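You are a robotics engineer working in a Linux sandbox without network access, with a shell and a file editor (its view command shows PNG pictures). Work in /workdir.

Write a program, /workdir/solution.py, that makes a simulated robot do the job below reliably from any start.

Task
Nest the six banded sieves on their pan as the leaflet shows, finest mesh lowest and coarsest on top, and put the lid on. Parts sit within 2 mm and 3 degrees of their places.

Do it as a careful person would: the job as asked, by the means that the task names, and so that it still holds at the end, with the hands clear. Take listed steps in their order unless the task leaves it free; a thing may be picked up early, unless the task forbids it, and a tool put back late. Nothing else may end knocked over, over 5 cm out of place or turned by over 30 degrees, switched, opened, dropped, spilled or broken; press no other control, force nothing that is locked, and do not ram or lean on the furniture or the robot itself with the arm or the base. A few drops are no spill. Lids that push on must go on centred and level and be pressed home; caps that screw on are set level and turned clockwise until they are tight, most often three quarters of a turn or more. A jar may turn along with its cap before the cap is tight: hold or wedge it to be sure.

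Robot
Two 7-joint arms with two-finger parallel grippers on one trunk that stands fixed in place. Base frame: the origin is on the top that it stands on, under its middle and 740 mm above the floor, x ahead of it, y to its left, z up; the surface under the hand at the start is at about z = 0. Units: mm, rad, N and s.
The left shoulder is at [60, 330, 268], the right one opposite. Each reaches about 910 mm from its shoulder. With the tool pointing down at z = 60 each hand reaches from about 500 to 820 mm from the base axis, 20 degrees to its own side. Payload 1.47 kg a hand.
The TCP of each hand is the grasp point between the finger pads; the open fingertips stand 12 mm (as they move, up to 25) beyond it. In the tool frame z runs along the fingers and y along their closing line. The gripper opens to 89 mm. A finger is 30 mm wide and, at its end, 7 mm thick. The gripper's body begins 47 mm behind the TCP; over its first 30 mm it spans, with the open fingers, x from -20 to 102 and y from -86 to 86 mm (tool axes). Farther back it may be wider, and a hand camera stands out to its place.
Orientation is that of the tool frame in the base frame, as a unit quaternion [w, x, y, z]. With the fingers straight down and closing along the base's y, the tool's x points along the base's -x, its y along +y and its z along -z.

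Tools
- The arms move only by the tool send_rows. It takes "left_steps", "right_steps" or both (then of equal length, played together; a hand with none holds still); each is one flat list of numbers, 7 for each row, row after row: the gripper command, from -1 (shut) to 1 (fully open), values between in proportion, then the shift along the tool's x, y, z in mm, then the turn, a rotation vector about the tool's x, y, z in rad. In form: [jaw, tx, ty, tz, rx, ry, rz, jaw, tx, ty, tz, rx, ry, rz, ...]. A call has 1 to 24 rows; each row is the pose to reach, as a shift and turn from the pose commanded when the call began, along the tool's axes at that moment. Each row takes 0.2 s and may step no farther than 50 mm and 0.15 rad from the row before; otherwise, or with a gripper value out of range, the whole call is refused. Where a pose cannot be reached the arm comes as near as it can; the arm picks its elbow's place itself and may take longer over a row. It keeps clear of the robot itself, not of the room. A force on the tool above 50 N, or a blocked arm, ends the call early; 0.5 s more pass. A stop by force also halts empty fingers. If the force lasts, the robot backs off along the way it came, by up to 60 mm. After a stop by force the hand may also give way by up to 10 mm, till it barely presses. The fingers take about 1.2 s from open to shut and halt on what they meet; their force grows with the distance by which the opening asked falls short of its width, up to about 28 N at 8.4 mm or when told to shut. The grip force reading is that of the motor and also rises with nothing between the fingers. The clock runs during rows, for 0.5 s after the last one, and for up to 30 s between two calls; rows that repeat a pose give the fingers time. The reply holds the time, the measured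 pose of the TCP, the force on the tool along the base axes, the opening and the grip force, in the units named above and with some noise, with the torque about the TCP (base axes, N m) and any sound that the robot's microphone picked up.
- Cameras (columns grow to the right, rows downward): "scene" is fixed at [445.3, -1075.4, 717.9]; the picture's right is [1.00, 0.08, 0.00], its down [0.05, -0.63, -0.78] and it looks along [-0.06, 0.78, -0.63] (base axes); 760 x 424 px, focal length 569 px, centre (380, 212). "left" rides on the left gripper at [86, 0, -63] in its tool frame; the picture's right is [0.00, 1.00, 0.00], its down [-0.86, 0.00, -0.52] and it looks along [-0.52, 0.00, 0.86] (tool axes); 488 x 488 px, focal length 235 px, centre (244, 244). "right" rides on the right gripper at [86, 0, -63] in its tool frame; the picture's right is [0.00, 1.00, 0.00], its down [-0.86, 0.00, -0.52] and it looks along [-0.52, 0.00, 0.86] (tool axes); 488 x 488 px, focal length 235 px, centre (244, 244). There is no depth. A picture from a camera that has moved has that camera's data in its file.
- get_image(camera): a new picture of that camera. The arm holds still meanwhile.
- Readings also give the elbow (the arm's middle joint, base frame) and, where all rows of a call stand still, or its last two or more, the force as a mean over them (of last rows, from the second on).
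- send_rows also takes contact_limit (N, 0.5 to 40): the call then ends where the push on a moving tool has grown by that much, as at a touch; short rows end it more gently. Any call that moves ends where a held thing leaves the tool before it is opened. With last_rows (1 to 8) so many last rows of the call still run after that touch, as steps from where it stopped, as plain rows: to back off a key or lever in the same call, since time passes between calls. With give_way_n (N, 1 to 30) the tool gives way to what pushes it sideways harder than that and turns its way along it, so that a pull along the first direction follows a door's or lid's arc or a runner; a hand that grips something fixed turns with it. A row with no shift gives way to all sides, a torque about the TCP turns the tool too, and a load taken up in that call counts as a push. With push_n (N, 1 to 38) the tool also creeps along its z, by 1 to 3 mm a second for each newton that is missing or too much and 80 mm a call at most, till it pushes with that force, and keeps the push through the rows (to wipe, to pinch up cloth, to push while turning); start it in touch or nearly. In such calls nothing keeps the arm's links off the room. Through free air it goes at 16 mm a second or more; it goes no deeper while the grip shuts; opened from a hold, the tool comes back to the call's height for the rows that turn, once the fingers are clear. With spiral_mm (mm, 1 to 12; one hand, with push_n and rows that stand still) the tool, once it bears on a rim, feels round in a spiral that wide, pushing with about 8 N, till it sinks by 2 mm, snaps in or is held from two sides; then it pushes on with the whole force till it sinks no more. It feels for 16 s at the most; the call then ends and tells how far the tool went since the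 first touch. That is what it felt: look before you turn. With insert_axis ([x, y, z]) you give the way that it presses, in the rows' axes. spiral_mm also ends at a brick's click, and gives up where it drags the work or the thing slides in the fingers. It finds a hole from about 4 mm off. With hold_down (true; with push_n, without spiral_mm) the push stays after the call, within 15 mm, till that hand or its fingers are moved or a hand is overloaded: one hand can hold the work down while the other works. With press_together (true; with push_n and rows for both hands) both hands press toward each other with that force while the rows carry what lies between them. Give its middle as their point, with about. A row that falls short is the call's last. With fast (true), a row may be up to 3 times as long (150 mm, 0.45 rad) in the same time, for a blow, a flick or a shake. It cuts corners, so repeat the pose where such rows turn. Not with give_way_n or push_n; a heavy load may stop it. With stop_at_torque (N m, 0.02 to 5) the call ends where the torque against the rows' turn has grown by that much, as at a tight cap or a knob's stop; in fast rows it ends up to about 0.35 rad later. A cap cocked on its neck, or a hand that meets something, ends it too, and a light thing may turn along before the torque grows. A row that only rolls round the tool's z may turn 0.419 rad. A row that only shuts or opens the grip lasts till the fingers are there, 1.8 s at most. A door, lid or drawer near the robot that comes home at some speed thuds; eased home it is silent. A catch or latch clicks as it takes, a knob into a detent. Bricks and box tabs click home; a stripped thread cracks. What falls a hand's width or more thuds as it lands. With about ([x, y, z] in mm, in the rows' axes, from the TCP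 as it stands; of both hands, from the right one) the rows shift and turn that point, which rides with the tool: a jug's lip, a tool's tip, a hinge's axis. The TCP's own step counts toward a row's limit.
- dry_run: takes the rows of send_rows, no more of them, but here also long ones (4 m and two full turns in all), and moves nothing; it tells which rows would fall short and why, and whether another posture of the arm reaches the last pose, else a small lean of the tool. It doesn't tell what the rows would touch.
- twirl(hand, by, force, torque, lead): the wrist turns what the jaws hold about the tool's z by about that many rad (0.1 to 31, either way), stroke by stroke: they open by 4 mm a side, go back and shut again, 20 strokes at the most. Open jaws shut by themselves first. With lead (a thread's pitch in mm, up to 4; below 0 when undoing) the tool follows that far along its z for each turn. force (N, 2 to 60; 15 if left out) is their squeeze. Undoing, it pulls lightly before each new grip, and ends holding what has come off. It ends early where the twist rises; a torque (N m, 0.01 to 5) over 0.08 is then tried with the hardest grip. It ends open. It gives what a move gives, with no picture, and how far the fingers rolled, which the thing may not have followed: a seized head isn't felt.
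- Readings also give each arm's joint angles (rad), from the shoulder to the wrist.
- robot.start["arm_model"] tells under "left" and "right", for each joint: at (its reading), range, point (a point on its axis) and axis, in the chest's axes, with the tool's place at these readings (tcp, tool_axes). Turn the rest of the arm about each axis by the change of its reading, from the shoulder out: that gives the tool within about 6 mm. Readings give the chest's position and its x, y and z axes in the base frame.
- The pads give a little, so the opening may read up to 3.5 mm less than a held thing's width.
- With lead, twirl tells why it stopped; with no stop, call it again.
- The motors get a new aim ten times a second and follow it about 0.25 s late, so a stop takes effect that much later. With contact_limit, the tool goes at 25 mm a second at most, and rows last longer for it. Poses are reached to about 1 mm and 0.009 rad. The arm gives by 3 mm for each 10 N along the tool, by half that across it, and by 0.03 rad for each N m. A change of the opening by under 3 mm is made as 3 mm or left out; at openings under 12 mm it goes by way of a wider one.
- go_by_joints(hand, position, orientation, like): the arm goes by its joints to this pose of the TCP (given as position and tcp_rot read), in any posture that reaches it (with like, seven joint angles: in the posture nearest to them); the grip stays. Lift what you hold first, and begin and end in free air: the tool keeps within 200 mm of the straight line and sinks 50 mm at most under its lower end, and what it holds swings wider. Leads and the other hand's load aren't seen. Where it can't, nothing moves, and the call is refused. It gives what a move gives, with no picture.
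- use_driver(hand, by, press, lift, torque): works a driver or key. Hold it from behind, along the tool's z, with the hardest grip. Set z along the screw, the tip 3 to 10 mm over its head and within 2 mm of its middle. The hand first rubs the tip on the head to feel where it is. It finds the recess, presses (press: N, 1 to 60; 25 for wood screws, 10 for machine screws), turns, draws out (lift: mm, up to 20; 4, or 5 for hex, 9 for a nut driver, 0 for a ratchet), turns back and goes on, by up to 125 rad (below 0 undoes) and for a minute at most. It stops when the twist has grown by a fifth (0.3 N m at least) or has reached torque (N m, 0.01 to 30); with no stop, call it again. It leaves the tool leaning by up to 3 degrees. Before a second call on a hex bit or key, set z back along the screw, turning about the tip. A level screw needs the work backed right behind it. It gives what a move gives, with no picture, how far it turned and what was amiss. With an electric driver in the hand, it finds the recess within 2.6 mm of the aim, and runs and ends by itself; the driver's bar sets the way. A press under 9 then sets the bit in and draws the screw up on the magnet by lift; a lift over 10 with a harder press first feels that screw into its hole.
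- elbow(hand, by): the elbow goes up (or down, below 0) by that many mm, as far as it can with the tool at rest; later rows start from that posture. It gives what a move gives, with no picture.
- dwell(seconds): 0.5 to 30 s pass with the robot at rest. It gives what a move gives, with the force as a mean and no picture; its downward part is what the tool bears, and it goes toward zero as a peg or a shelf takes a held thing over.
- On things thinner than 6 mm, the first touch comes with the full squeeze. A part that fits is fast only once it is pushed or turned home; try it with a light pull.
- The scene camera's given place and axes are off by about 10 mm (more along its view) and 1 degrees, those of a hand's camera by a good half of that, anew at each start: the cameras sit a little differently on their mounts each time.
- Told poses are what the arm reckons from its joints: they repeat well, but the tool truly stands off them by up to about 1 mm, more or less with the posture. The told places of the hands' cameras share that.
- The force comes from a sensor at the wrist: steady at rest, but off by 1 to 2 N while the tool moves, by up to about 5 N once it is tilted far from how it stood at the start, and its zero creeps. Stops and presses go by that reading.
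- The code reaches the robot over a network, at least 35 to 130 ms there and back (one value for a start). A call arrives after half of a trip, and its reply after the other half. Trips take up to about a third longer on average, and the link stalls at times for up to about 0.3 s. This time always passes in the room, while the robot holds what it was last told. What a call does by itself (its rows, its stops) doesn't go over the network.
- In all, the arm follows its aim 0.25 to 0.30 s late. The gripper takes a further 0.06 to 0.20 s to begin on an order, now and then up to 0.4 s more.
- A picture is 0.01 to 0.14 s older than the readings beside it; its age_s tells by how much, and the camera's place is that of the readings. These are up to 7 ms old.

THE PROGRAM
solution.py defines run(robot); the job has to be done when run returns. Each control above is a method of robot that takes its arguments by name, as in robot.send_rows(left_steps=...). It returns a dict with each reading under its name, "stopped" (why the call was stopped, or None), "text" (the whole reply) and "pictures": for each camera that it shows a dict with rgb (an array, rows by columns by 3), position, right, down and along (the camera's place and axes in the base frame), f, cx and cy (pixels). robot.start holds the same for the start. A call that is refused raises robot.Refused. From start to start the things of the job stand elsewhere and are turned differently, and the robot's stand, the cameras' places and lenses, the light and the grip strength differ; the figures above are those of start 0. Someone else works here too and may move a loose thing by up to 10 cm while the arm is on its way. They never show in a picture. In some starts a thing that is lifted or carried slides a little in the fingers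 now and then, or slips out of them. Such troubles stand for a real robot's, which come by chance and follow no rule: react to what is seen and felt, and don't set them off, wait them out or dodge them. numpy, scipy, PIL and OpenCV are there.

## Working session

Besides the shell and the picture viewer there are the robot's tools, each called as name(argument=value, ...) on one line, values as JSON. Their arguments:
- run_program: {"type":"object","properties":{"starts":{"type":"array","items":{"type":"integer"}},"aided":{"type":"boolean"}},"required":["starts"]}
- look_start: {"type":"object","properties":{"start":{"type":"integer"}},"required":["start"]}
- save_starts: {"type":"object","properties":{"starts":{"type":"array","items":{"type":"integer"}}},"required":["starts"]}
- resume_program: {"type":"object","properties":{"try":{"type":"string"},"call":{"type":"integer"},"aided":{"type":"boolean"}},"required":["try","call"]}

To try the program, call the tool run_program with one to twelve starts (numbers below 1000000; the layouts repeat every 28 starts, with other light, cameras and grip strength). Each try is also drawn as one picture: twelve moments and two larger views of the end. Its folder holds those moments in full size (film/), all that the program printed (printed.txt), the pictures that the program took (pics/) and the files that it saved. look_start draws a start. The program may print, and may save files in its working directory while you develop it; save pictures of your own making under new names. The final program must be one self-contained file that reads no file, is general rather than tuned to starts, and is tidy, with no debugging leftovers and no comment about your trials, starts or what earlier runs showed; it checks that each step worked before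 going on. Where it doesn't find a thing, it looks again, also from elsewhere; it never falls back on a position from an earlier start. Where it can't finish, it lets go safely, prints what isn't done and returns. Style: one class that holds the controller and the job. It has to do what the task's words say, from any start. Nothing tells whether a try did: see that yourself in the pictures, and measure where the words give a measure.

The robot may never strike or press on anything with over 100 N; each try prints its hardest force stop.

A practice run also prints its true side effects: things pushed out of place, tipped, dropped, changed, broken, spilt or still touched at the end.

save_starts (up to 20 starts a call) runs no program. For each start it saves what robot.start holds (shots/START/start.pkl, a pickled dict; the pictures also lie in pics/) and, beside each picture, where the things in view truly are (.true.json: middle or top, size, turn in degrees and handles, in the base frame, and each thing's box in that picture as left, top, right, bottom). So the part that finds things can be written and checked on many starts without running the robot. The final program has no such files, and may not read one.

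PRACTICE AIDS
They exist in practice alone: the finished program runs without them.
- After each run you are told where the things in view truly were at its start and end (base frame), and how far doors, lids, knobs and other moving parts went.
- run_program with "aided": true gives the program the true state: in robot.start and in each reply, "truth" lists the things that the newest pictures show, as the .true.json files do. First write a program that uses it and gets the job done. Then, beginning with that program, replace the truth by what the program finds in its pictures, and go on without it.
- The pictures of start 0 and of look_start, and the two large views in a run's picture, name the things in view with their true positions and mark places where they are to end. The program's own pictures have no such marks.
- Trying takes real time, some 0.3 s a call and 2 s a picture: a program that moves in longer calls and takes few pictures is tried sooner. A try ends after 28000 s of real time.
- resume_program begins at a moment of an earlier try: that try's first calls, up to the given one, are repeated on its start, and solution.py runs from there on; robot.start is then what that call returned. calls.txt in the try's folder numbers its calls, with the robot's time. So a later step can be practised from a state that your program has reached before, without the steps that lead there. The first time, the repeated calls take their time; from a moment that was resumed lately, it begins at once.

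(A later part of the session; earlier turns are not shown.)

```bash
cd /workdir/dev; cat p0_head.py p1_motion.py
```

```text
"""Nest six banded sieves on their pan, finest mesh lowest, and put the lid on.

Units are mm, rad and N, in the base frame unless said otherwise. The place of a part is the middle
of its top rim (`centre`) and the direction that its open side, or the lid's knob, faces (`normal`).
"""
from itertools import product
from types import SimpleNamespace as Record

import cv2
import numpy as np
from scipy import ndimage
from scipy.optimize import least_squares
from scipy.sparse.csgraph import dijkstra
from scipy.spatial.transform import Rotation

HANDS = ("left", "right")
UP = np.array([0.0, 0.0, 1.0])

# The job, from the bottom of the stack to its top, as the leaflet shows it.
SIEVES = ("red", "blue", "yellow", "green", "white", "black")
ORDER = ("pan",) + SIEVES + ("lid",)

# The parts.
HEIGHT = {"pan": 30.0, "lid": 10.0, **{name: 38.0 for name in SIEVES}}  # underside to top rim
SKIRT = 8.0  # how far a part sinks into the one below
RADIUS, BORE = 52.5, 49.5  # of the flat top of a rim, outside and inside
BAND_RADIUS, BAND_TOP, BAND_BOTTOM = 51.5, 4.3, 29.0  # the coloured band; depths under the rim
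MESH_DEPTH = 27.3
WALL_GRIP = 50.0  # from a sieve's axis to the middle of the fingers that hold its wall
KNOB_HEIGHT, KNOB_WIDTH = 23.0, 22.0

# Heights over a part's place: to look at it, to leave from under an overhang, and to align it.
HOVER, LOW_LIFT, ABOVE_SEAT = 70, 30, 50

# The leaflet: a sheet that leans back from its front edge, over a flat foot.
SHEET_WIDTH, SHEET_LENGTH, SHEET_LEAN, SHEET_FOOT = 420.0, 297.0, 0.48, 195.0
# Its drawings: across, up the sheet, width, height and how colourful each one is.
DRAWINGS = ((-154, 192, 68, 44, 1.0), (-76, 213, 70, 46, 1.0), (-76, 167, 70, 44, 0.5),
            (2, 217, 62, 38, 0.9), (2, 172, 62, 52, 0.45), (80, 219, 52, 34, 1.0),
            (80, 174, 52, 56, 0.4), (157, 220, 44, 30, 1.0), (157, 175, 44, 60, 0.4),
            (-156, 59, 42, 92, 0.45), (-78, 59, 38, 92, 0.4), (0, 59, 34, 92, 0.45),
            (80, 72, 50, 110, 0.9), (157, 70, 62, 62, 1.0))

# The arm's links, and spheres that cover it: link, centre in the link's frame, radius.
UPPER_ARM, FOREARM, WRIST = np.array([[52.5, 0, 293], [-77.5, 0, 342.5], [-76, 0, 247]])
ARM = np.array([
    (0, 0, 0, -250, 66), (0, -55, 0, -235, 42), (0, 0, 0, -190, 56), (0, 0, 0, -130, 56),
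    (0, 0, 0, -70, 56), (0, 0, 0, 0, 60), (1, 0, 75, 0, 58), (1, 0, 80, 65, 56),
    (1, 0, 10, 110, 64), (2, 10, 10, 200, 56), (2, 52, 15, 293, 60), (3, 0, -75, 0, 55),
    (3, -60, -80, 65, 55), (3, -77, -5, 90, 58), (3, -77, 0, 170, 50), (4, 0, -30, -115, 45),
    (4, 0, -65, -55, 38), (4, 0, -55, 0, 48), (5, 0, 0, 0, 50), (5, -76, 0, -10, 50),
    (5, -76, 0, 50, 45), (6, 0, 0, -145, 52), (6, 0, 18, -110, 40), (6, 0, -18, -110, 40),
    (6, 0, 22, -70, 32), (6, 0, -22, -70, 32), (6, -45, 0, -102, 32), (6, 58, 0, -92, 15),
    (6, 90, 0, -68, 22)], float)
LEVERS = np.array([600, 600, 300, 450, 250, 250, 110])  # about how far each joint moves things, per rad
COLUMN, SHOULDER, FORE = 6, 10, 15  # where the fixed column and the shoulder end, and the wrist begins
# One finger: x, y, z and radius in the tool frame, and the share of the opening that adds to y.
FINGER = np.array([(-8, 4, 15, 10, 0.5), (8, 4, 15, 10, 0.5), (0, 8, -3, 18, 0.5),
                   (0, 16, -25, 20, 0.5), (0, 42, -45, 24, 0.25)])
FULL_OPENING = 89.0
CAMERA = np.array([86.0, 0.0, -63.0])  # in the tool frame
# The mast between the arms, with its foot, bracket and head.
MAST = np.array([(0, 0, 10, 52), (0, 0, 55, 50), (58, 12, 102, 24), (58, -12, 102, 24), (25, 0, 102, 32), (-70, 0, 110, 45),
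                 (-110, 0, 820, 110)]
                + [(-160 * t, 0, 110 + 600 * t, 30) for t in np.linspace(0, 1, 18)], float)


class SieveStacker:
    """The controller of both arms, and the job."""

    class Retry(Exception):
        """A step didn't work out; look again and try anew."""

    def __init__(self, robot):
        self.robot = robot
        self.state = robot.start
        model = robot.start["arm_model"]
        chest = np.array(robot.start["chest position"], float)
        self.shoulder = {h: chest + model[h]["point"][0] for h in HANDS}
        self.mirror = {h: np.sign(model[h]["axis"][0][2]) for h in HANDS}
        self.limits = {h: np.array(model[h]["range"], float) for h in HANDS}
        self.opening = {h: FULL_OPENING for h in HANDS}  # as last asked for
        self.mount = {h: np.zeros(6) for h in HANDS}  # true shift and turn of each hand camera
        self.calibrated = set()
        self.parts = {}  # name -> place, of the parts that have been found and aren't in a hand
        self.stacked = ["pan"]
        self.held = None  # hand, name and place (tool frame) of the part being carried
        self.leaflet = None
        self.wall = None
        self.working = None  # the hand that was used last
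        self.resting = None  # the hand that waits out of the way
        self.last_place = np.array([200.0, 0.0, 0.0])  # around which a search begins
        self.random = np.random.default_rng(0)

    # ------------------------------------------------------------------ kinematics

    @staticmethod
    def unit(v):
        return v / np.maximum(np.linalg.norm(v, axis=-1, keepdims=True), 1e-9)

    @staticmethod
    def turn(axis, angle):
        """Rotation matrices about the y or the z axis."""
        angle = np.asarray(angle, float)
        i, j = {"y": (2, 0), "z": (0, 1)}[axis]
        matrix = np.tile(np.eye(3), angle.shape + (1, 1))
        matrix[..., i, i] = matrix[..., j, j] = np.cos(angle)
        matrix[..., j, i] = np.sin(angle)
        matrix[..., i, j] = -np.sin(angle)
        return matrix

    def pointing_down(self, yaw):
        """Tool axes with the fingers straight down and the camera facing the heading `yaw`."""
        return self.turn("z", yaw) @ np.diag([-1.0, 1.0, -1.0])

    def tipping(self, start, end):
        """The shortest rotation that takes one direction to another."""
        axis = np.cross(start, end)
        angle = np.arctan2(np.linalg.norm(axis), start @ end)
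        return Rotation.from_rotvec(self.unit(axis) * angle).as_matrix()

    def links(self, hand, q):
        """Origins and axes of an arm's seven link frames, for rows of joint angles."""
        q, m = np.atleast_2d(q), self.mirror[hand]
        axes = [np.tile(np.eye(3), (len(q), 1, 1))]
        axes.append(self.turn("z", m * q[:, 0]) @ self.turn("y", q[:, 1]))
        for axis, angle in (("z", m * q[:, 2]), ("y", q[:, 3]), ("z", m * q[:, 4]),
                            ("y", q[:, 5]), ("z", m * q[:, 6] + np.pi)):
            axes.append(axes[-1] @ self.turn(axis, angle))
        shoulder = np.tile(self.shoulder[hand], (len(q), 1))
        elbow = shoulder + axes[2] @ UPPER_ARM
        wrist = elbow + axes[3] @ FOREARM
        origins = [shoulder, shoulder, shoulder, elbow, wrist, wrist, wrist + axes[5] @ WRIST]
        return np.stack(origins, 1), np.stack(axes, 1)

    def solve(self, hand, position, axes, swing=0.0):
        """Elbow-up joint angles for rows of tool poses, NaN where there are none.

        `swing` turns the wrist about the tool, out of the upright plane through the shoulder.
        """
        reach = np.atleast_2d(position) - self.shoulder[hand]
        axes = np.broadcast_to(axes, (len(reach), 3, 3))
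        heading = np.arctan2(reach[:, 1], reach[:, 0]) + swing
        z6 = axes[:, :, 2]
        y6 = self.unit(np.cross(np.c_[np.cos(heading), np.sin(heading), 0 * heading], z6))
        x6 = np.cross(y6, z6)
        wrist = reach - WRIST[0] * x6 - WRIST[2] * z6
        upper, fore = np.linalg.norm(UPPER_ARM), np.linalg.norm(FOREARM)
        with np.errstate(invalid="ignore"):
            bend = np.arccos(((wrist ** 2).sum(1) - upper ** 2 - fore ** 2) / (2 * upper * fore))
            q4 = bend + np.arctan2(*UPPER_ARM[::2]) - np.arctan2(*FOREARM[::2])
            seen = self.turn("y", -q4) @ UPPER_ARM + FOREARM  # the wrist in the forearm's axes
            along_x, along_z = (wrist * x6).sum(1), (wrist * z6).sum(1)
            q6 = np.arctan2(-along_x, along_z) - np.arccos(seen[:, 2] / np.hypot(along_x, along_z))
        z4 = np.cos(q6)[:, None] * z6 - np.sin(q6)[:, None] * x6
        x4 = (wrist - seen[:, 2:] * z4) / seen[:, :1]
        y4 = np.cross(z4, x4)
        r3 = np.stack([x4, y4, z4], -1) @ self.turn("y", -q4)
        side = np.where(r3[:, 2, 0] <= 0, 1.0, -1.0)
        q1 = np.arctan2(side * r3[:, 1, 2], side * r3[:, 0, 2])
        q2 = side * np.arccos(np.clip(r3[:, 2, 2], -1, 1))
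        q3 = np.arctan2(side * r3[:, 2, 1], -side * r3[:, 2, 0])
        q5 = np.arctan2(-(y6 * x4).sum(1), (y6 * y4).sum(1))
        q7 = np.arctan2(-(axes[:, :, 0] * y6).sum(1), -(axes[:, :, 0] * x6).sum(1))
        m = self.mirror[hand]
        q = np.c_[m * q1, q2, m * q3, q4, m * q5, (q6 + np.pi) % (2 * np.pi) - np.pi, m * q7]
        room = np.array([0.1, 0.1, 1.6, 0.04, 1.0, 0.1, 0.3])  # kept to each joint's stops
        low, high = self.limits[hand].T
        q[~((q > low + room) & (q < high - room) & (bend[:, None] > 0.3)).all(1)] = np.nan
        return q

    def joints(self, hand):
        return np.array(self.state[hand + "_joint angles"], float)

    def pose(self, hand):
        w, x, y, z = self.state[hand + "_tcp_rot"]
        position = np.array(self.state[hand + "_position"], float)
        return position, Rotation.from_quat([x, y, z, w]).as_matrix()

    # ------------------------------------------------------------------ keeping clear

    def spheres(self, hand, q, opening, load=None):
        """Centres and radii of spheres over the arm, its fingers and its load, in this order."""
        table = [ARM * [1, 1, self.mirror[hand], 1, 1]]
        for side in (-1, 1):
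            y = side * (FINGER[:, 1] + opening * FINGER[:, 4])
            table.append(np.c_[np.full(len(y), 6), FINGER[:, 0], y, FINGER[:, 2:4]])
        if load is not None:
            size = max(HEIGHT[load.name] / 2, 12)
            middle = load.centre - load.normal * HEIGHT[load.name] / 2
            ring = middle + (RADIUS + 4 - size) * self.around(load.normal, 14)
            table.append(np.c_[np.full(len(ring), 6), ring, np.full(len(ring), size + 2)])
        table = np.vstack(table)
        link = table[:, 0].astype(int)
        origins, axes = self.links(hand, q)
        return origins[:, link] + np.einsum("nsij,sj->nsi", axes[:, link], table[:, 1:4]), table[:, 4]

    def around(self, normal, count):
        """Evenly spread directions square to `normal`."""
        first = self.unit(np.cross(normal, [0, 1, 0] if abs(normal[1]) < 0.9 else [1, 0, 0]))
        angle = np.linspace(0, 2 * np.pi, count, endpoint=False)[:, None]
        return np.cos(angle) * first + np.sin(angle) * np.cross(normal, first)

    @staticmethod
    def other(hand):
        return HANDS[1 - HANDS.index(hand)]

    @staticmethod
    def part_distance(part, points):
        """How far points are outside the cylinder that encloses a part."""
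        offset = points - part.centre
        height = offset @ part.normal
        out = np.sqrt(np.maximum((offset ** 2).sum(-1) - height ** 2, 0)) - RADIUS
        above = np.maximum(height - (KNOB_HEIGHT if part.name == "lid" else 0),
                           -HEIGHT[part.name] - height)
        return np.hypot(np.maximum(out, 0), np.maximum(above, 0)) + np.minimum(np.maximum(out, above), 0)

    def room_distance(self, points):
        """How far points are from the leaflet and from the strip along the wall behind it."""
        offset = points - self.leaflet.origin
        behind = offset @ self.leaflet.back
        sheet = np.maximum.reduce([
            points[..., 2] * np.sin(SHEET_LEAN) - behind * np.cos(SHEET_LEAN),
            -behind, behind - SHEET_FOOT, points[..., 2] - SHEET_LENGTH * np.cos(SHEET_LEAN),
            np.abs(offset @ self.leaflet.across) - SHEET_WIDTH / 2])
        strip = np.where(points[..., 2] < 150, 115.0, 80.0)  # things along the wall, and fittings on it
        return np.minimum(sheet - 12, self.wall.distance - strip - points @ self.wall.normal)

    def clearance(self, hand, q, opening, load=None, touching=(), other_q=None):
        """The least gap of an arm and its load to anything else, for rows of joint angles.

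        The fingers and the load may touch the table and the parts named in `touching`.
        """
        q = np.atleast_2d(q)
        result = np.full(len(q), -np.inf)
        valid = ~np.isnan(q).any(1)
        if not valid.any():
            return result
        centres, radii = self.spheres(hand, q[valid], opening, load)
        moving, size = centres[:, COLUMN:], radii[COLUMN:]
        gripping = np.arange(COLUMN, len(radii)) >= len(ARM)
        gap = np.where(gripping & bool(touching), np.inf, moving[..., 2])
        gap = np.minimum(gap, self.room_distance(moving))
        for part in self.parts.values():
            if load is None or part.name != load.name:
                distance = self.part_distance(part, moving)
                gap = np.minimum(gap, np.where(gripping & (part.name in touching), np.inf, distance))
        other = self.other(hand)
        fixed, fixed_size = self.spheres(
            other, self.joints(other) if other_q is None else other_q, FULL_OPENING)
        fixed, fixed_size = np.vstack([fixed[0], MAST[:, :3]]), np.r_[fixed_size + 10, MAST[:, 3]]
        squares = (moving ** 2).sum(-1)[..., None] - 2 * moving @ fixed.T + (fixed ** 2).sum(1)
        gap = np.minimum(gap, (np.sqrt(np.maximum(squares, 0)) - fixed_size).min(-1)) - size
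        own = np.linalg.norm(centres[:, FORE:, None] - centres[:, None, :SHOULDER], axis=-1)
        own = (own - radii[FORE:, None] - radii[:SHOULDER]).min((1, 2))
        result[valid] = np.minimum(gap.min(1), own + 8)
        return result

    def route(self, hand, start, goal, opening, load=None, other_q=None, effort=3, known=None):
        """Postures that lead freely from `start` to `goal` by straight moves of the joints, or None.

        `known` is such a route that was found earlier; it is kept if it is still free.
        """
        def gaps(q):
            return self.clearance(hand, q, opening, load, other_q=other_q)

        def free(first, last):
            steps = np.linspace(first, last, int(np.abs(last - first) @ LEVERS / 15) + 2)
            near_ends = np.abs(steps[:, None] - ends) @ LEVERS / 15 + end_gaps - 1.5  # these may be tight
            needed = np.minimum(near_ends.min(1), wanted)
            return (gaps(steps[::5]) >= needed[::5]).all() and (gaps(steps) >= needed).all()

        ends = np.array([start, goal])
        end_gaps = gaps(ends)
        tool = self.links(hand, ends)[0][:, 6]
        radius, heading = np.hypot(*(tool - self.shoulder[hand])[:, :2].T), ends[:, 0] + ends[:, 2] * np.cos(ends[:, 1])
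        wanted = 7
        if known and all(free(first, last) for first, last in zip([start, *known], known)):
            return known
        for wanted, count, wide in ((18, 150, 0.4), (18, 500, 1.0), (10, 900, 1.0))[:effort]:
            if free(start, goal):
                return [goal]
            share, chance = self.random.uniform(-0.1, 1.1, count), wide * self.random.normal(size=(4, count))
            vias = self.high_postures(
                hand, np.interp(share, [0, 1], heading) + 0.2 * chance[0],
                np.clip(np.interp(share, [0, 1], radius) + 120 * chance[1], 180, 690),
                np.interp(share, [0, 1], tool[:, 2]) + 150 * np.abs(chance[2]),
                np.interp(share, [0, 1], ends[:, 6]) + chance[3])
            nodes = np.vstack([ends, vias[gaps(vias) >= wanted][:300]])
            costs = (np.abs(nodes[:, None] - nodes) @ LEVERS) ** 2 + 3e4
            tested = set()
            for _ in range(150):
                previous = dijkstra(costs, indices=1, return_predecessors=True)[1]
                path = [0]
                while previous[path[-1]] >= 0:
                    path.append(previous[path[-1]])
                blocked = [leg for leg in zip(path, path[1:]) if leg not in tested and not free(*nodes[list(leg)])]
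                tested.update(zip(path, path[1:]))
                if len(path) == 1:
                    break
                if not blocked:
                    way = [0]
                    while way[-1] < len(path) - 1:
                        way.append(next(i for i in range(len(path) - 1, way[-1], -1)
                                        if i == way[-1] + 1 or free(nodes[path[way[-1]]], nodes[path[i]])))
                    return [nodes[path[i]] for i in way[1:]]
                for first, last in blocked:
                    costs[first, last] = costs[last, first] = np.inf
        return None

    # ------------------------------------------------------------------ moving

    def load_of(self, hand):
        return self.held if self.held is not None and self.held.hand == hand else None

    def call(self, control, **arguments):
        """Use a control that moves or waits; tell why it stopped early, if it did."""
        try:
            self.state = getattr(self.robot, control)(**arguments)
        except self.robot.Refused as refusal:
            raise self.Retry(f"{control} was refused: {refusal}")
        if self.held is not None and not self.grip_holds(self.held.hand, self.held.name):
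            name, self.last_place, self.held = self.held.name, self.held_place().centre, None
            raise self.Retry(f"the {name} part slipped out of the fingers")
        return self.state["stopped"]

    def grip_holds(self, hand, name):
        low, high = (KNOB_WIDTH - 6, KNOB_WIDTH + 5) if name == "lid" else (1.5, 11.0)
        return low < self.state[hand + "_opening"] < high

    def play(self, hand, steps, **manner):
        """Send one hand along rows of shifts and turns, with the grip as it is."""
        rows = np.c_[np.full(len(steps), 2 * self.opening[hand] / FULL_OPENING - 1), steps]
        stopped = self.call("send_rows", **{hand + "_steps": rows.ravel().tolist()}, **manner)
        if stopped and "contact_limit" not in manner:
            raise self.Retry(f"the {hand} hand was stopped: {stopped}")
        return bool(stopped)

    def move(self, hand, position, axes=None, step=25.0, **manner):
        """Take the tool along a straight line; with a contact limit, tell whether it met something."""
        here, facing = self.pose(hand)
        shift = facing.T @ (position - here)
        spin = np.zeros(3) if axes is None else Rotation.from_matrix(facing.T @ axes).as_rotvec()
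        count = int(np.clip(max(np.linalg.norm(shift) / step, np.linalg.norm(spin) / 0.1), 0, 22)) + 1
        return self.play(hand, np.outer([*np.arange(1, count + 1) / count, 1], np.r_[shift, spin]), **manner)

    def rise(self, hand, by, step=25.0):
        self.move(hand, self.pose(hand)[0] + by * UP, step=step)

    def set_opening(self, hand, opening):
        if opening != self.opening[hand]:
            self.opening[hand] = opening
            self.play(hand, np.zeros((2, 6)))

    def travel(self, hand, goal, known=None):
        """Take an arm to a posture along a free route."""
        start = self.joints(hand)
        if np.abs(goal - start).max() < 0.02:
            return
        path = self.route(hand, start, goal, self.opening[hand], self.load_of(hand), known=known)
        if path is None:
            raise self.Retry(f"no free way for the {hand} arm")
        for end in path:
            legs = int(np.abs((end - start)[:4]).max() / 1.1) + 1
            for q in np.linspace(start, end, legs + 1)[1:]:
                origins, axes = self.links(hand, q)
                x, y, z, w = Rotation.from_matrix(axes[0, 6]).as_quat().tolist()
                stopped = self.call("go_by_joints", hand=hand, position=origins[0, 6].tolist(),
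                                    orientation=[w, x, y, z], like=q.tolist())
                if stopped:
                    raise self.Retry(f"the {hand} arm was stopped: {stopped}")
            start = end

    def high_postures(self, hand, heading, radius, height, roll):
        """Postures with the fingers straight down. `heading` counts from straight ahead toward the
        other arm, `roll` from the turn of the hand at which its camera looks back at the shoulder."""
        heading, radius, height, roll = np.broadcast_arrays(heading, radius, height, roll)
        heading, roll = heading * self.mirror[hand], roll * self.mirror[hand]
        spots = self.shoulder[hand][:2] + radius[:, None] * np.c_[np.cos(heading), np.sin(heading)]
        return self.solve(hand, np.c_[spots, height], self.pointing_down(heading + np.pi - roll))

    def rest_posture(self, hand):
        """Where an arm waits: drawn in, and turned to its own side as far as the wall lets it."""
        options = self.high_postures(hand, np.arange(0.6, -1.45, -0.1), 270.0, 440.0, -1.4)
        centres, radii = self.spheres(hand, options, FULL_OPENING)
        free = (self.room_distance(centres) - radii)[:, FORE:].min(1) > 30
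        return options[-1] if free.all() else options[max(np.argmin(free) - 1, 0)]

    def make_way_for(self, hand):
        """Send the other arm to its rest, unless it is there."""
        if self.resting != self.other(hand):
            self.working, self.resting = self.other(hand), None
            self.travel(self.working, self.rest_posture(self.working))
        self.working, self.resting = hand, self.other(hand)

    # ------------------------------------------------------------------ choosing grips

    @staticmethod
    def grip_on(hand, name, side):
        """A part's place in the tool frame: a sieve is held by its wall, the lid by its knob."""
        centre = [0, 0, 29.0] if name == "lid" else [0, side * WALL_GRIP, 2.0]
        return Record(hand=hand, name=name, centre=np.array(centre, float), normal=-UP)

    @staticmethod
    def opening_for(name):
        return KNOB_WIDTH + 20 if name == "lid" else 24.0

    def approaches(self, grip, place, lifts):
        """Ways for a hand to be at a part's place with this grip, and to be straight above it.

        `lifts` pairs each height with whether the hand holds the part there. Gives the tool's axes
        and the posture at each lift for every way that is free, the best way first.
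        """
        hand = grip.hand
        yaw, swing = (a.ravel() for a in np.meshgrid(np.arange(36) * np.pi / 18, [0, -0.4, 0.4, -0.8, 0.8]))
        axes = self.tipping(UP, place.normal) @ self.pointing_down(yaw)
        position = place.centre - axes @ grip.centre
        touching = [name for name, part in self.parts.items() if np.hypot(*(part.centre - place.centre)[:2]) < 100]
        rest = self.rest_posture(self.other(hand))
        gap, postures = np.full(len(yaw), np.inf), {}
        for lift, loaded in lifts:
            q = postures[lift] = self.solve(hand, position + lift * place.normal, axes, swing)
            q[gap < 0] = np.nan
            gap = np.minimum(gap, self.clearance(hand, q, self.opening_for(grip.name),
                                                 grip if loaded else None, touching, rest))
        cost = (60 / (np.clip(gap, 0, 40) + 4) + 4 * np.abs(swing) + 0.3 * np.abs(q[:, 6]) ** 2
                + 8 * np.maximum(q[:, 3] - 2.85, 0) + 3 * np.maximum(1.2 - q[:, 3], 0))
        return [Record(cost=cost[i], axes=axes[i], q={lift: q[i] for lift, q in postures.items()})
                for i in np.argsort(cost) if gap[i] > 2]

    def ways_onto(self, grip, seat):
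        return self.approaches(grip, seat, [(lift, True) for lift in (0, HOVER, 25, ABOVE_SEAT)])

    def plan_transfer(self, part, seat):
        """The grip, lift and postures with which to take a part and bring it over a seat."""
        options = []
        for hand in HANDS:
            for side in (1,) if part.name == "lid" else (1, -1):
                grip = self.grip_on(hand, part.name, side)
                puts = self.ways_onto(grip, seat)
                for lift, penalty in ((HOVER, 0), (LOW_LIFT, 6)) if puts else ():
                    picks = self.approaches(grip, part, [(0, True), (LOW_LIFT, True), (HOVER, lift == HOVER)])
                    for pick, put in product(picks[:12], puts[:6]):
                        cost = pick.cost + put.cost + 0.5 * abs(pick.q[0][6] - put.q[0][6]) + penalty
                        cost += 2.5 * (hand != self.working) + 2.5 * (hand not in self.calibrated)
                        options.append(Record(cost=cost, grip=grip, pick=pick, put=put, lift=lift))
        options.sort(key=lambda option: option.cost)
        for effort, plan in product((1, 3), options[:2] + options[2::max(len(options) // 10, 1)]):
            hand = plan.grip.hand
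            rest = self.rest_posture(self.other(hand))
            plan.carry = self.route(hand, plan.pick.q[plan.lift], plan.put.q[ABOVE_SEAT], 5.0, plan.grip, rest, effort)
            plan.reach = plan.carry and self.route(
                hand, self.joints(hand), plan.pick.q[HOVER], self.opening_for(part.name), None, rest, effort)
            if plan.reach:
                return plan
        return None
```

```bash
cd /workdir/dev; cat p2_see.py p3_parts.py
```

```text
    # ------------------------------------------------------------------ pictures

    def look(self, camera):
        try:
            return self.prepare(camera, self.robot.get_image(camera=camera)["pictures"][camera])
        except self.robot.Refused as refusal:
            raise self.Retry(f"no picture from the {camera} camera: {refusal}")

    def prepare(self, camera, picture):
        """A picture with the table's tint and brightness taken out, and what stands before it."""
        rgb = np.asarray(picture["rgb"], np.float32)
        samples = rgb[::4, ::4].reshape(-1, 3)
        samples = samples[(samples.min(1) > 45) & (samples.max(1) < 250)]
        tints = samples / samples.mean(1, keepdims=True)
        tint = np.ones(3)
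        for width in (0.2, 0.12, 0.08, 0.05):
            weights = np.exp(-((tints - tint) ** 2).sum(1) / width ** 2) + 1e-12
            tint = weights @ tints / weights.sum()
        colour = (rgb / (tint * (weights @ samples.mean(1)) / weights.sum())).astype(np.float32)
        red, green, blue = cv2.split(colour)
        gold = np.maximum(np.minimum(red - blue, 1.6 * (green - blue)), 0)
        blocks = [MAST]
        for hand in HANDS:
            centres, radii = self.spheres(hand, self.joints(hand), self.state[hand + "_opening"])
            blocks.append(np.c_[centres[0], radii])
        blocks = np.vstack(blocks)
        position = np.array(picture["position"], float)
        axes = np.array([picture["right"], picture["down"], picture["along"]], float).T
        return self.mounted(Record(
            camera=camera, told=(position, axes), focal=picture["f"], colour=colour,
            gold=np.sqrt(gold + 0.1), light=np.sqrt(colour.mean(2) + 0.05),
            middle=np.array([picture["cx"], picture["cy"]]) - 0.5,
            blocks=blocks[np.linalg.norm(blocks[:, :3] - position, axis=1) > blocks[:, 3] + 30]))

    def mounted(self, view, mount=None):
        """The view with its camera's place corrected by how it truly sits on its mount."""
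        mount = self.mount.get(view.camera, np.zeros(6)) if mount is None else mount
        position, axes = view.told
        return Record(**{**vars(view), "position": position + axes @ mount[:3],
                         "axes": axes @ Rotation.from_rotvec(mount[3:]).as_matrix()})

    @staticmethod
    def project(view, points):
        local = (points - view.position) @ view.axes
        return view.middle + view.focal * local[..., :2] / np.maximum(local[..., 2:], 1e-3)

    @staticmethod
    def sample(image, pixels):
        """An image's values at a grid of pixels."""
        pixels = np.clip(pixels, -10, 3000).astype(np.float32)
        return cv2.remap(image, pixels, None, cv2.INTER_LINEAR, borderMode=cv2.BORDER_REPLICATE)

    def in_sight(self, view, points, covers=()):
        """Which points lie in a picture, hidden neither by the robot nor by the parts `covers`."""
        pixels = self.project(view, points)
        seen = ((pixels > 2) & (pixels < np.array(view.gold.shape[::-1]) - 3)).all(-1)
        rays = (points - view.position)[seen]
        length = np.linalg.norm(rays, axis=-1, keepdims=True)
        offset = view.blocks[:, :3] - view.position
        along = (rays / length) @ offset.T
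        free = ~((along > 0) & (along < length)
                 & ((offset ** 2).sum(1) - along ** 2 < view.blocks[:, 3] ** 2)).any(1)
        for part in covers:
            for depth in np.linspace(0, HEIGHT[part.name] - SKIRT, 4):
                middle = part.centre - depth * part.normal - view.position
                share = (middle @ part.normal / (rays @ part.normal))[:, None]
                free &= ((np.linalg.norm(share * rays - middle, axis=1) > RADIUS + 2.5)
                         | (np.abs(share[:, 0] - 0.5) > 0.5))
        seen[seen] = free
        return seen

    # ------------------------------------------------------------------ the leaflet and the wall

    def find_leaflet(self, view):
        """Where the pattern of the leaflet's drawings best fits a picture, and how well."""
        cell = 7.0
        across, up = np.meshgrid(np.arange(-900, 900, cell), np.arange(0, 260, cell))
        x = across[0, :int(SHEET_WIDTH / cell)] + 900 - SHEET_WIDTH / 2
        pattern = sum(ink * (np.abs(x - a) < w / 2) * (np.abs(up[:, :1] - b) < h / 2) for a, b, w, h, ink in DRAWINGS)
        pattern = cv2.GaussianBlur(pattern.astype(np.float32), (0, 0), 1.0)
        rows, columns = np.indices(view.gold.shape)
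        rays = np.dstack([(np.dstack([columns, rows]) - view.middle) / view.focal, np.ones(rows.shape)])
        far = (view.position + self.unit(rays[::4, ::4]) @ view.axes.T * 1500)
        free = cv2.resize(self.in_sight(view, far).astype(np.float32), view.gold.shape[::-1])
        smooth = cv2.GaussianBlur(view.colour, (0, 0), 1.5)
        source = np.dstack([np.minimum(np.ptp(smooth, axis=2) / (smooth.max(2) + 0.3), 0.45), free])

        def fit(yaw, distance):
            back, side = np.array([[np.cos(yaw), np.sin(yaw), 0], [np.sin(yaw), -np.cos(yaw), 0]])
            slope = back * np.sin(SHEET_LEAN) + UP * np.cos(SHEET_LEAN)
            corner = distance * back - 900 * side - view.position
            if corner @ np.cross(side, slope) > -30:
                return -1.0, None
            lens = np.array([[view.focal, 0, view.middle[0]], [0, view.focal, view.middle[1]], [0, 0, 1]])
            warp = lens @ view.axes.T @ np.c_[cell * side, cell * slope, corner]
            ink, seen = cv2.split(cv2.warpPerspective(source, warp, across.shape[::-1],
                                                      flags=cv2.INTER_LINEAR | cv2.WARP_INVERSE_MAP))
            seen *= warp[2, 0] * (across + 900) / cell + warp[2, 1] * up / cell + warp[2, 2] > 0
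            count, first, second = (np.convolve((seen * ink ** power).sum(0), np.ones(len(x)), "valid") + 1e-6
                                    for power in range(3))
            both, drawn, squares = (cv2.matchTemplate(image, mask, cv2.TM_CCORR)[0] for image, mask in (
                (seen * ink, pattern), (seen, pattern), (seen, pattern ** 2)))
            spread = np.abs((second - first ** 2 / count + 0.5) * (squares - drawn ** 2 / count)) + 1e-3
            score = (both - first * drawn / count) / np.sqrt(spread) * (count / pattern.size) ** 0.35
            best = score.argmax()
            origin = distance * back + (across[0, best] + SHEET_WIDTH / 2) * side
            return score[best], Record(origin=origin, back=back, across=side, score=score[best])

        trials = [(yaw, distance) for yaw in np.arange(-1.4, 1.4, 0.07) for distance in range(200, 850, 18)]
        _, leaflet = max((fit(*trial) for trial in trials), key=lambda result: result[0])
        for turn, shift in ((0.035, 9), (0.012, 3)) if leaflet else ():
            yaws = np.arctan2(leaflet.back[1], leaflet.back[0]) + turn * np.arange(-3, 4)
            _, leaflet = max((fit(yaw, leaflet.origin[:2] @ [np.cos(yaw), np.sin(yaw)] + shift * step)
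                              for yaw in yaws for step in range(-3, 4)), key=lambda result: result[0])
        return leaflet

    def find_wall(self, views):
        """The line behind the leaflet at which the grey of the table ends."""
        across, behind = np.meshgrid(np.arange(-700, 700, 10.0), np.arange(60, 460, 5.0))
        points = self.leaflet.origin + across[..., None] * self.leaflet.across + behind[..., None] * self.leaflet.back
        votes = np.zeros(across.shape)
        for view in views:
            colour = self.sample(view.colour, self.project(view, points))
            seen = self.in_sight(view, points) & ~self.behind_leaflet(view, points)
            brown = np.clip((colour[..., 0] - colour[..., 2]) / (colour.mean(2) + 0.05), 0, 0.35)
            step = np.where(seen[6:] & seen[:-6], brown[6:] - brown[:-6], 0)
            votes[3:-3] += cv2.blur(step, (1, 5))
        lines = [(turn, distance) for turn in np.arange(-0.2, 0.2, 0.01) for distance in range(int(SHEET_FOOT), 340, 5)]
        scores = [ndimage.map_coordinates(votes, [(distance - 60 - np.tan(turn) * across[0]) / 5,
                                                  np.arange(across.shape[1])], order=1).sum() for turn, distance in lines]
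        turn, distance = lines[np.argmax(scores)] if max(scores) > 3 else (0.0, SHEET_FOOT)
        normal = self.leaflet.back * np.cos(turn) + self.leaflet.across * np.sin(turn)
        return Record(normal=normal, distance=(self.leaflet.origin + distance * self.leaflet.back) @ normal, score=max(scores))

    def behind_leaflet(self, view, points):
        """Which points the leaflet's sheet hides from a camera."""
        slope = self.leaflet.back * np.sin(SHEET_LEAN) + UP * np.cos(SHEET_LEAN)
        axes = np.c_[self.leaflet.across, slope, np.cross(self.leaflet.across, slope)]
        eye, target = (view.position - self.leaflet.origin) @ axes, (points - self.leaflet.origin) @ axes
        hit = eye + (target - eye) * (eye[2] / (eye[2] - target[..., 2:] + 1e-9))
        return ((eye[2] * target[..., 2] < 0) & (np.abs(hit[..., 0]) < SHEET_WIDTH / 2 + 15)
                & (np.abs(hit[..., 1] - SHEET_LENGTH / 2) < SHEET_LENGTH / 2 + 15))

    # ------------------------------------------------------------------ measuring parts

    def rim_edges(self, view, part, covers):
        """The edges of a part's rim, one row for each: their points, the way across them out of the
        brass, whether brightness rather than colour marks them, and whether the camera sees them."""
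        out = self.around(part.normal, 120)
        inner, outer = part.centre + BORE * out, part.centre + RADIUS * out
        sight = self.unit(outer - view.position)
        side = self.unit(np.cross(sight, np.cross(part.normal, out)))
        never = np.zeros(len(out), bool)
        if part.name == "lid":
            points = outer - (HEIGHT["lid"] - SKIRT) * part.normal * (side @ part.normal < 0)[:, None]
            return points[None], side[None], never[None], self.in_sight(view, points[None], covers)
        golden = part.name in ("pan", "yellow")  # their walls look like brass all the way down
        wall = part.centre - (BAND_BOTTOM if golden else BAND_TOP) * part.normal + BAND_RADIUS * out
        near = ((wall - outer) * side).sum(1) > 0
        sunk = BORE * out - MESH_DEPTH * (sight / (sight @ part.normal)[:, None] - part.normal)
        walled = np.linalg.norm(sunk, axis=1) > BORE + 3  # the inner wall lies behind the inner edge
        points = np.array([inner, np.where(near[:, None], wall, outer)])
        shown = [walled | (part.name != "pan"), ~(near & golden & (part.centre[2] > 50))]
        return points, np.array([-side, side]), np.array([walled, never]), self.in_sight(view, points, covers) & shown

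    def fit_rim(self, view, part, spread, covers=()):
        """Fit a part's rim to a picture, within about `spread` (level, upright, tilt) of its place.

        The result also tells what share of the rim was in sight and what share of that was found.
        """
        prior = np.diag(np.array(spread, float)[[0, 0, 1, 2, 2, 2]] ** -2.0)
        moved = np.zeros(6)
        part = Record(name=part.name, centre=part.centre, normal=part.normal)
        reach = 1.3 * max(spread[:2]) * view.focal / np.linalg.norm(part.centre - view.position)
        for width in [*np.geomspace(max(reach, 1.5), 0.6, 5), 0, 0, 0]:  # in pixels; 0 for the finish
            points, sides, bright, seen = self.rim_edges(view, part, covers)
            if seen.any(0).mean() < 0.12:
                return None
            scale = view.focal / np.maximum((points - view.position) @ view.axes[:, 2], 20)[..., None]
            steps = np.arange(-4 - 3 * width, 4.01 + 3 * width, 0.25)
            across = steps + np.where(bright, 0, 0.3)[..., None]  # colours bleed a little
            pixels = self.project(view, points[:, :, None] + (sides / scale)[:, :, None] * across[..., None])
            light, gold = (self.sample(image, pixels.reshape(-1, len(steps), 2)).reshape(across.shape)
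                           for image in (view.light, view.gold))
            slopes = -4 * ndimage.gaussian_filter(np.where(bright[..., None], light, gold), (0, 1, 2.4),
                                                  order=(0, 0, 1), mode=("nearest", "wrap", "nearest"))[seen]
            effect = (np.concatenate([sides, np.cross(points - part.centre, sides)], -1) * scale)[seen]
            if width:
                strength = ndimage.gaussian_filter1d(np.tanh(np.maximum(slopes, -0.02) / 0.08), width, axis=1)
                shape = np.linalg.cholesky(np.linalg.inv(effect.T @ effect / len(effect) / width ** 2 + prior))
                trials = self.random.normal(size=(1500, 6)) * self.random.uniform(0, 1.2, (1500, 1)) @ shape.T
                index = np.clip(np.rint((trials @ effect.T - steps[0]) * 4).astype(int), 0, len(steps) - 1)
                doubt = 0.004 * ((trials + moved) ** 2 @ np.diag(prior))
                change = trials[np.argmax(strength[np.arange(len(effect)), index].mean(1) - doubt)]
            else:
                peak = np.clip((slopes * np.exp(-steps ** 2 / 8)).argmax(1), 1, len(steps) - 2)
                before, top, after = (slopes[np.arange(len(peak)), peak + i] for i in (-1, 0, 1))
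                offset = steps[peak] + 0.25 * np.clip((after - before) / np.maximum(
                    2 * (2 * top - before - after), 1e-6), -3, 3)
                weight = np.clip(top / 0.1, 0, 1) ** 2 / (1 + (offset / 0.5) ** 2)
                change = np.linalg.solve(effect.T @ (weight[:, None] * effect) + prior,
                                         effect.T @ (weight * offset) - prior @ moved)
            moved += change
            part.centre = part.centre + change[:3]
            part.normal = Rotation.from_rotvec(change[3:]).apply(part.normal)
        part.seen = seen.any(0).mean()
        part.found = np.mean((top > 0.025) & (np.abs(offset) < 0.9))
        part.offsets = np.full(seen.shape, np.nan); part.offsets[seen] = offset
        part.tops = np.full(seen.shape, np.nan); part.tops[seen] = top
        return part

    def rings(self, view, height, covers=()):
        """Places at this height around which brass ends in a circle of a part's size."""
        cell, count = 3.0, 520
        corner = view.position[:2] + 250 * view.axes[:2, 2] - cell * count / 2
        points = np.dstack([corner + cell * np.indices((count, count)).T, np.full((count, count), height)])
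        coarse = points[2::4, 2::4]
        seen = self.in_sight(view, coarse, covers) & ~self.behind_leaflet(view, coarse)
        seen = cv2.resize(seen.astype(np.float32), (count, count))
        flat = cv2.GaussianBlur(self.sample(view.gold, self.project(view, points)), (0, 0), 0.7)
        slope = np.array(np.gradient(flat)[::-1])
        slope *= seen / (np.hypot(*slope) + 0.04)
        offset = cell * (np.indices((41, 41))[::-1] - 20.0)
        ring = np.exp(-(np.hypot(*offset) - RADIUS) ** 2 / 12)
        ring /= ring.sum()
        score = sum(cv2.filter2D(slope[i], -1, -ring * offset[i] / RADIUS) for i in range(2))
        score /= np.maximum(cv2.filter2D(seen, -1, ring), 0.7)
        peaks = (score > 0.25) & (score == ndimage.maximum_filter(score, 19))
        return list(zip(score[peaks], points[peaks]))

    def recognise(self, view, part, covers=()):
        """Which part the colours at this place show; None where the picture doesn't tell."""
        out = self.around(part.normal, 60)
        sight = self.unit(part.centre - view.position)
        slant = sight / -(sight @ part.normal) + part.normal  # how far a ray goes sideways as it sinks

        def colour(points, usable=True):
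            values = self.sample(view.colour, self.project(view, points))
            values = values[usable & self.in_sight(view, points, covers)]
            red, green, blue = np.median(values, 0) + 0.01 if len(values) > 8 else np.full(3, np.nan)
            total = red + green + blue
            return Record(light=total / 3, red=(red - green) / total, yellow=(green - blue) / total)

        depth = 0 if part.name == "lid" else BAND_BOTTOM
        disc = np.array([radius * out for radius in (22, 30, 36, 42)])
        floor = colour(part.centre - depth * part.normal + disc, np.linalg.norm(disc - depth * slant, axis=-1) < 45)
        golden = floor.yellow > 0.07 or floor.light > 1.2
        if part.name == "lid":
            knob = colour(part.centre + 0.7 * KNOB_HEIGHT * part.normal + 4 * out[None])
            return "lid" if golden and knob.yellow < 0.06 and knob.light < 0.9 * floor.light else None
        wall = np.array([part.centre - depth * part.normal + BAND_RADIUS * out for depth in (12, 16, 20, 24)])
        rays = wall - view.position
        facing = -(self.unit(rays) * out).sum(-1)
        width = facing * (BAND_BOTTOM - BAND_TOP) * view.focal / np.linalg.norm(rays, axis=-1)
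        band = colour(wall, (width > 3) & (facing > max(0.15, 0.7 * facing.max())))
        grey = abs(band.red) < 0.04 and abs(band.yellow) < 0.05 and not golden
        tests = {"red": band.red > 0.08 and band.yellow < 0.5 * band.red,
                 "blue": band.yellow < -0.04,
                 "green": band.red < -0.035 and band.yellow > 0.03,
                 "yellow": band.yellow > 0.1 and band.red > 0 and floor.yellow < 0.05 and not golden,
                 "pan": band.yellow > max(0.07, band.red) and band.red > 0.03 and golden,
                 "white": grey and band.light > 0.75,
                 "black": grey and band.light < 0.45}
        self.debug = band, floor, facing.max()
        return next((name for name, passed in tests.items() if passed), None)

    def covers_of(self, view, centre):
        """The known parts, in a hand or not, that may hide a rim at this place."""
        parts = [part for part in self.parts.values() if np.linalg.norm(part.centre - centre) > 60]
        return parts + ([self.held_place()] if self.held is not None else [])

    def sightings(self, view):
        """The parts that a picture shows, standing on the table or on top of the stack."""
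        load = [self.held_place()] if self.held is not None else []
        top = self.stacked[-1]
        levels = [(0.0, ("lid", "red", "pan", "yellow"))]
        if top != "pan":
            levels.append((self.rim_height(top) - HEIGHT[top], (top,)))
        found = []
        for base, shapes in levels:
            spots = [ring for height in (12, 28, 44) for ring in self.rings(view, base + height, load)]
            for _, spot in sorted(spots, key=lambda ring: -ring[0]):
                ray = (spot - view.position) / (view.position[2] - spot[2])
                if np.hypot(*ray[:2]) > 1.5 or any(
                        np.linalg.norm(view.position + ray * (view.position[2] - part.centre[2]) - part.centre) < 50
                        for part in found):
                    continue
                fits = []
                for shape in shapes:
                    for depth in (0, BAND_BOTTOM) if shape in ("pan", "yellow") else (0,):
                        centre = view.position + ray * (view.position[2] - base - HEIGHT[shape] + depth) + depth * UP
                        part = self.fit_rim(view, Record(name=shape, centre=centre, normal=UP), (5, 5, 0.01), load)
                        if part is not None and part.seen > 0.5 and part.found > (0.8 if shape == "lid" else 0.6):
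                            part.name = self.recognise(view, part, load)
                            if part.name == shape or (base == 0 and shape == "red" and part.name not in shapes + (None,)):
                                fits.append(part)
                if fits:
                    part = max(fits, key=lambda fit: fit.found)
                    ray = part.centre - view.position
                    part.centre = view.position + ray * (base + HEIGHT[part.name] - view.position[2]) / ray[2]
                    part.normal = UP
                    found.append(part)
        return found

    @staticmethod
    def rim_height(name):
        """How high the top rim of a part is in the finished stack."""
        return SKIRT + sum(HEIGHT[below] - SKIRT for below in ORDER[:ORDER.index(name) + 1])
```

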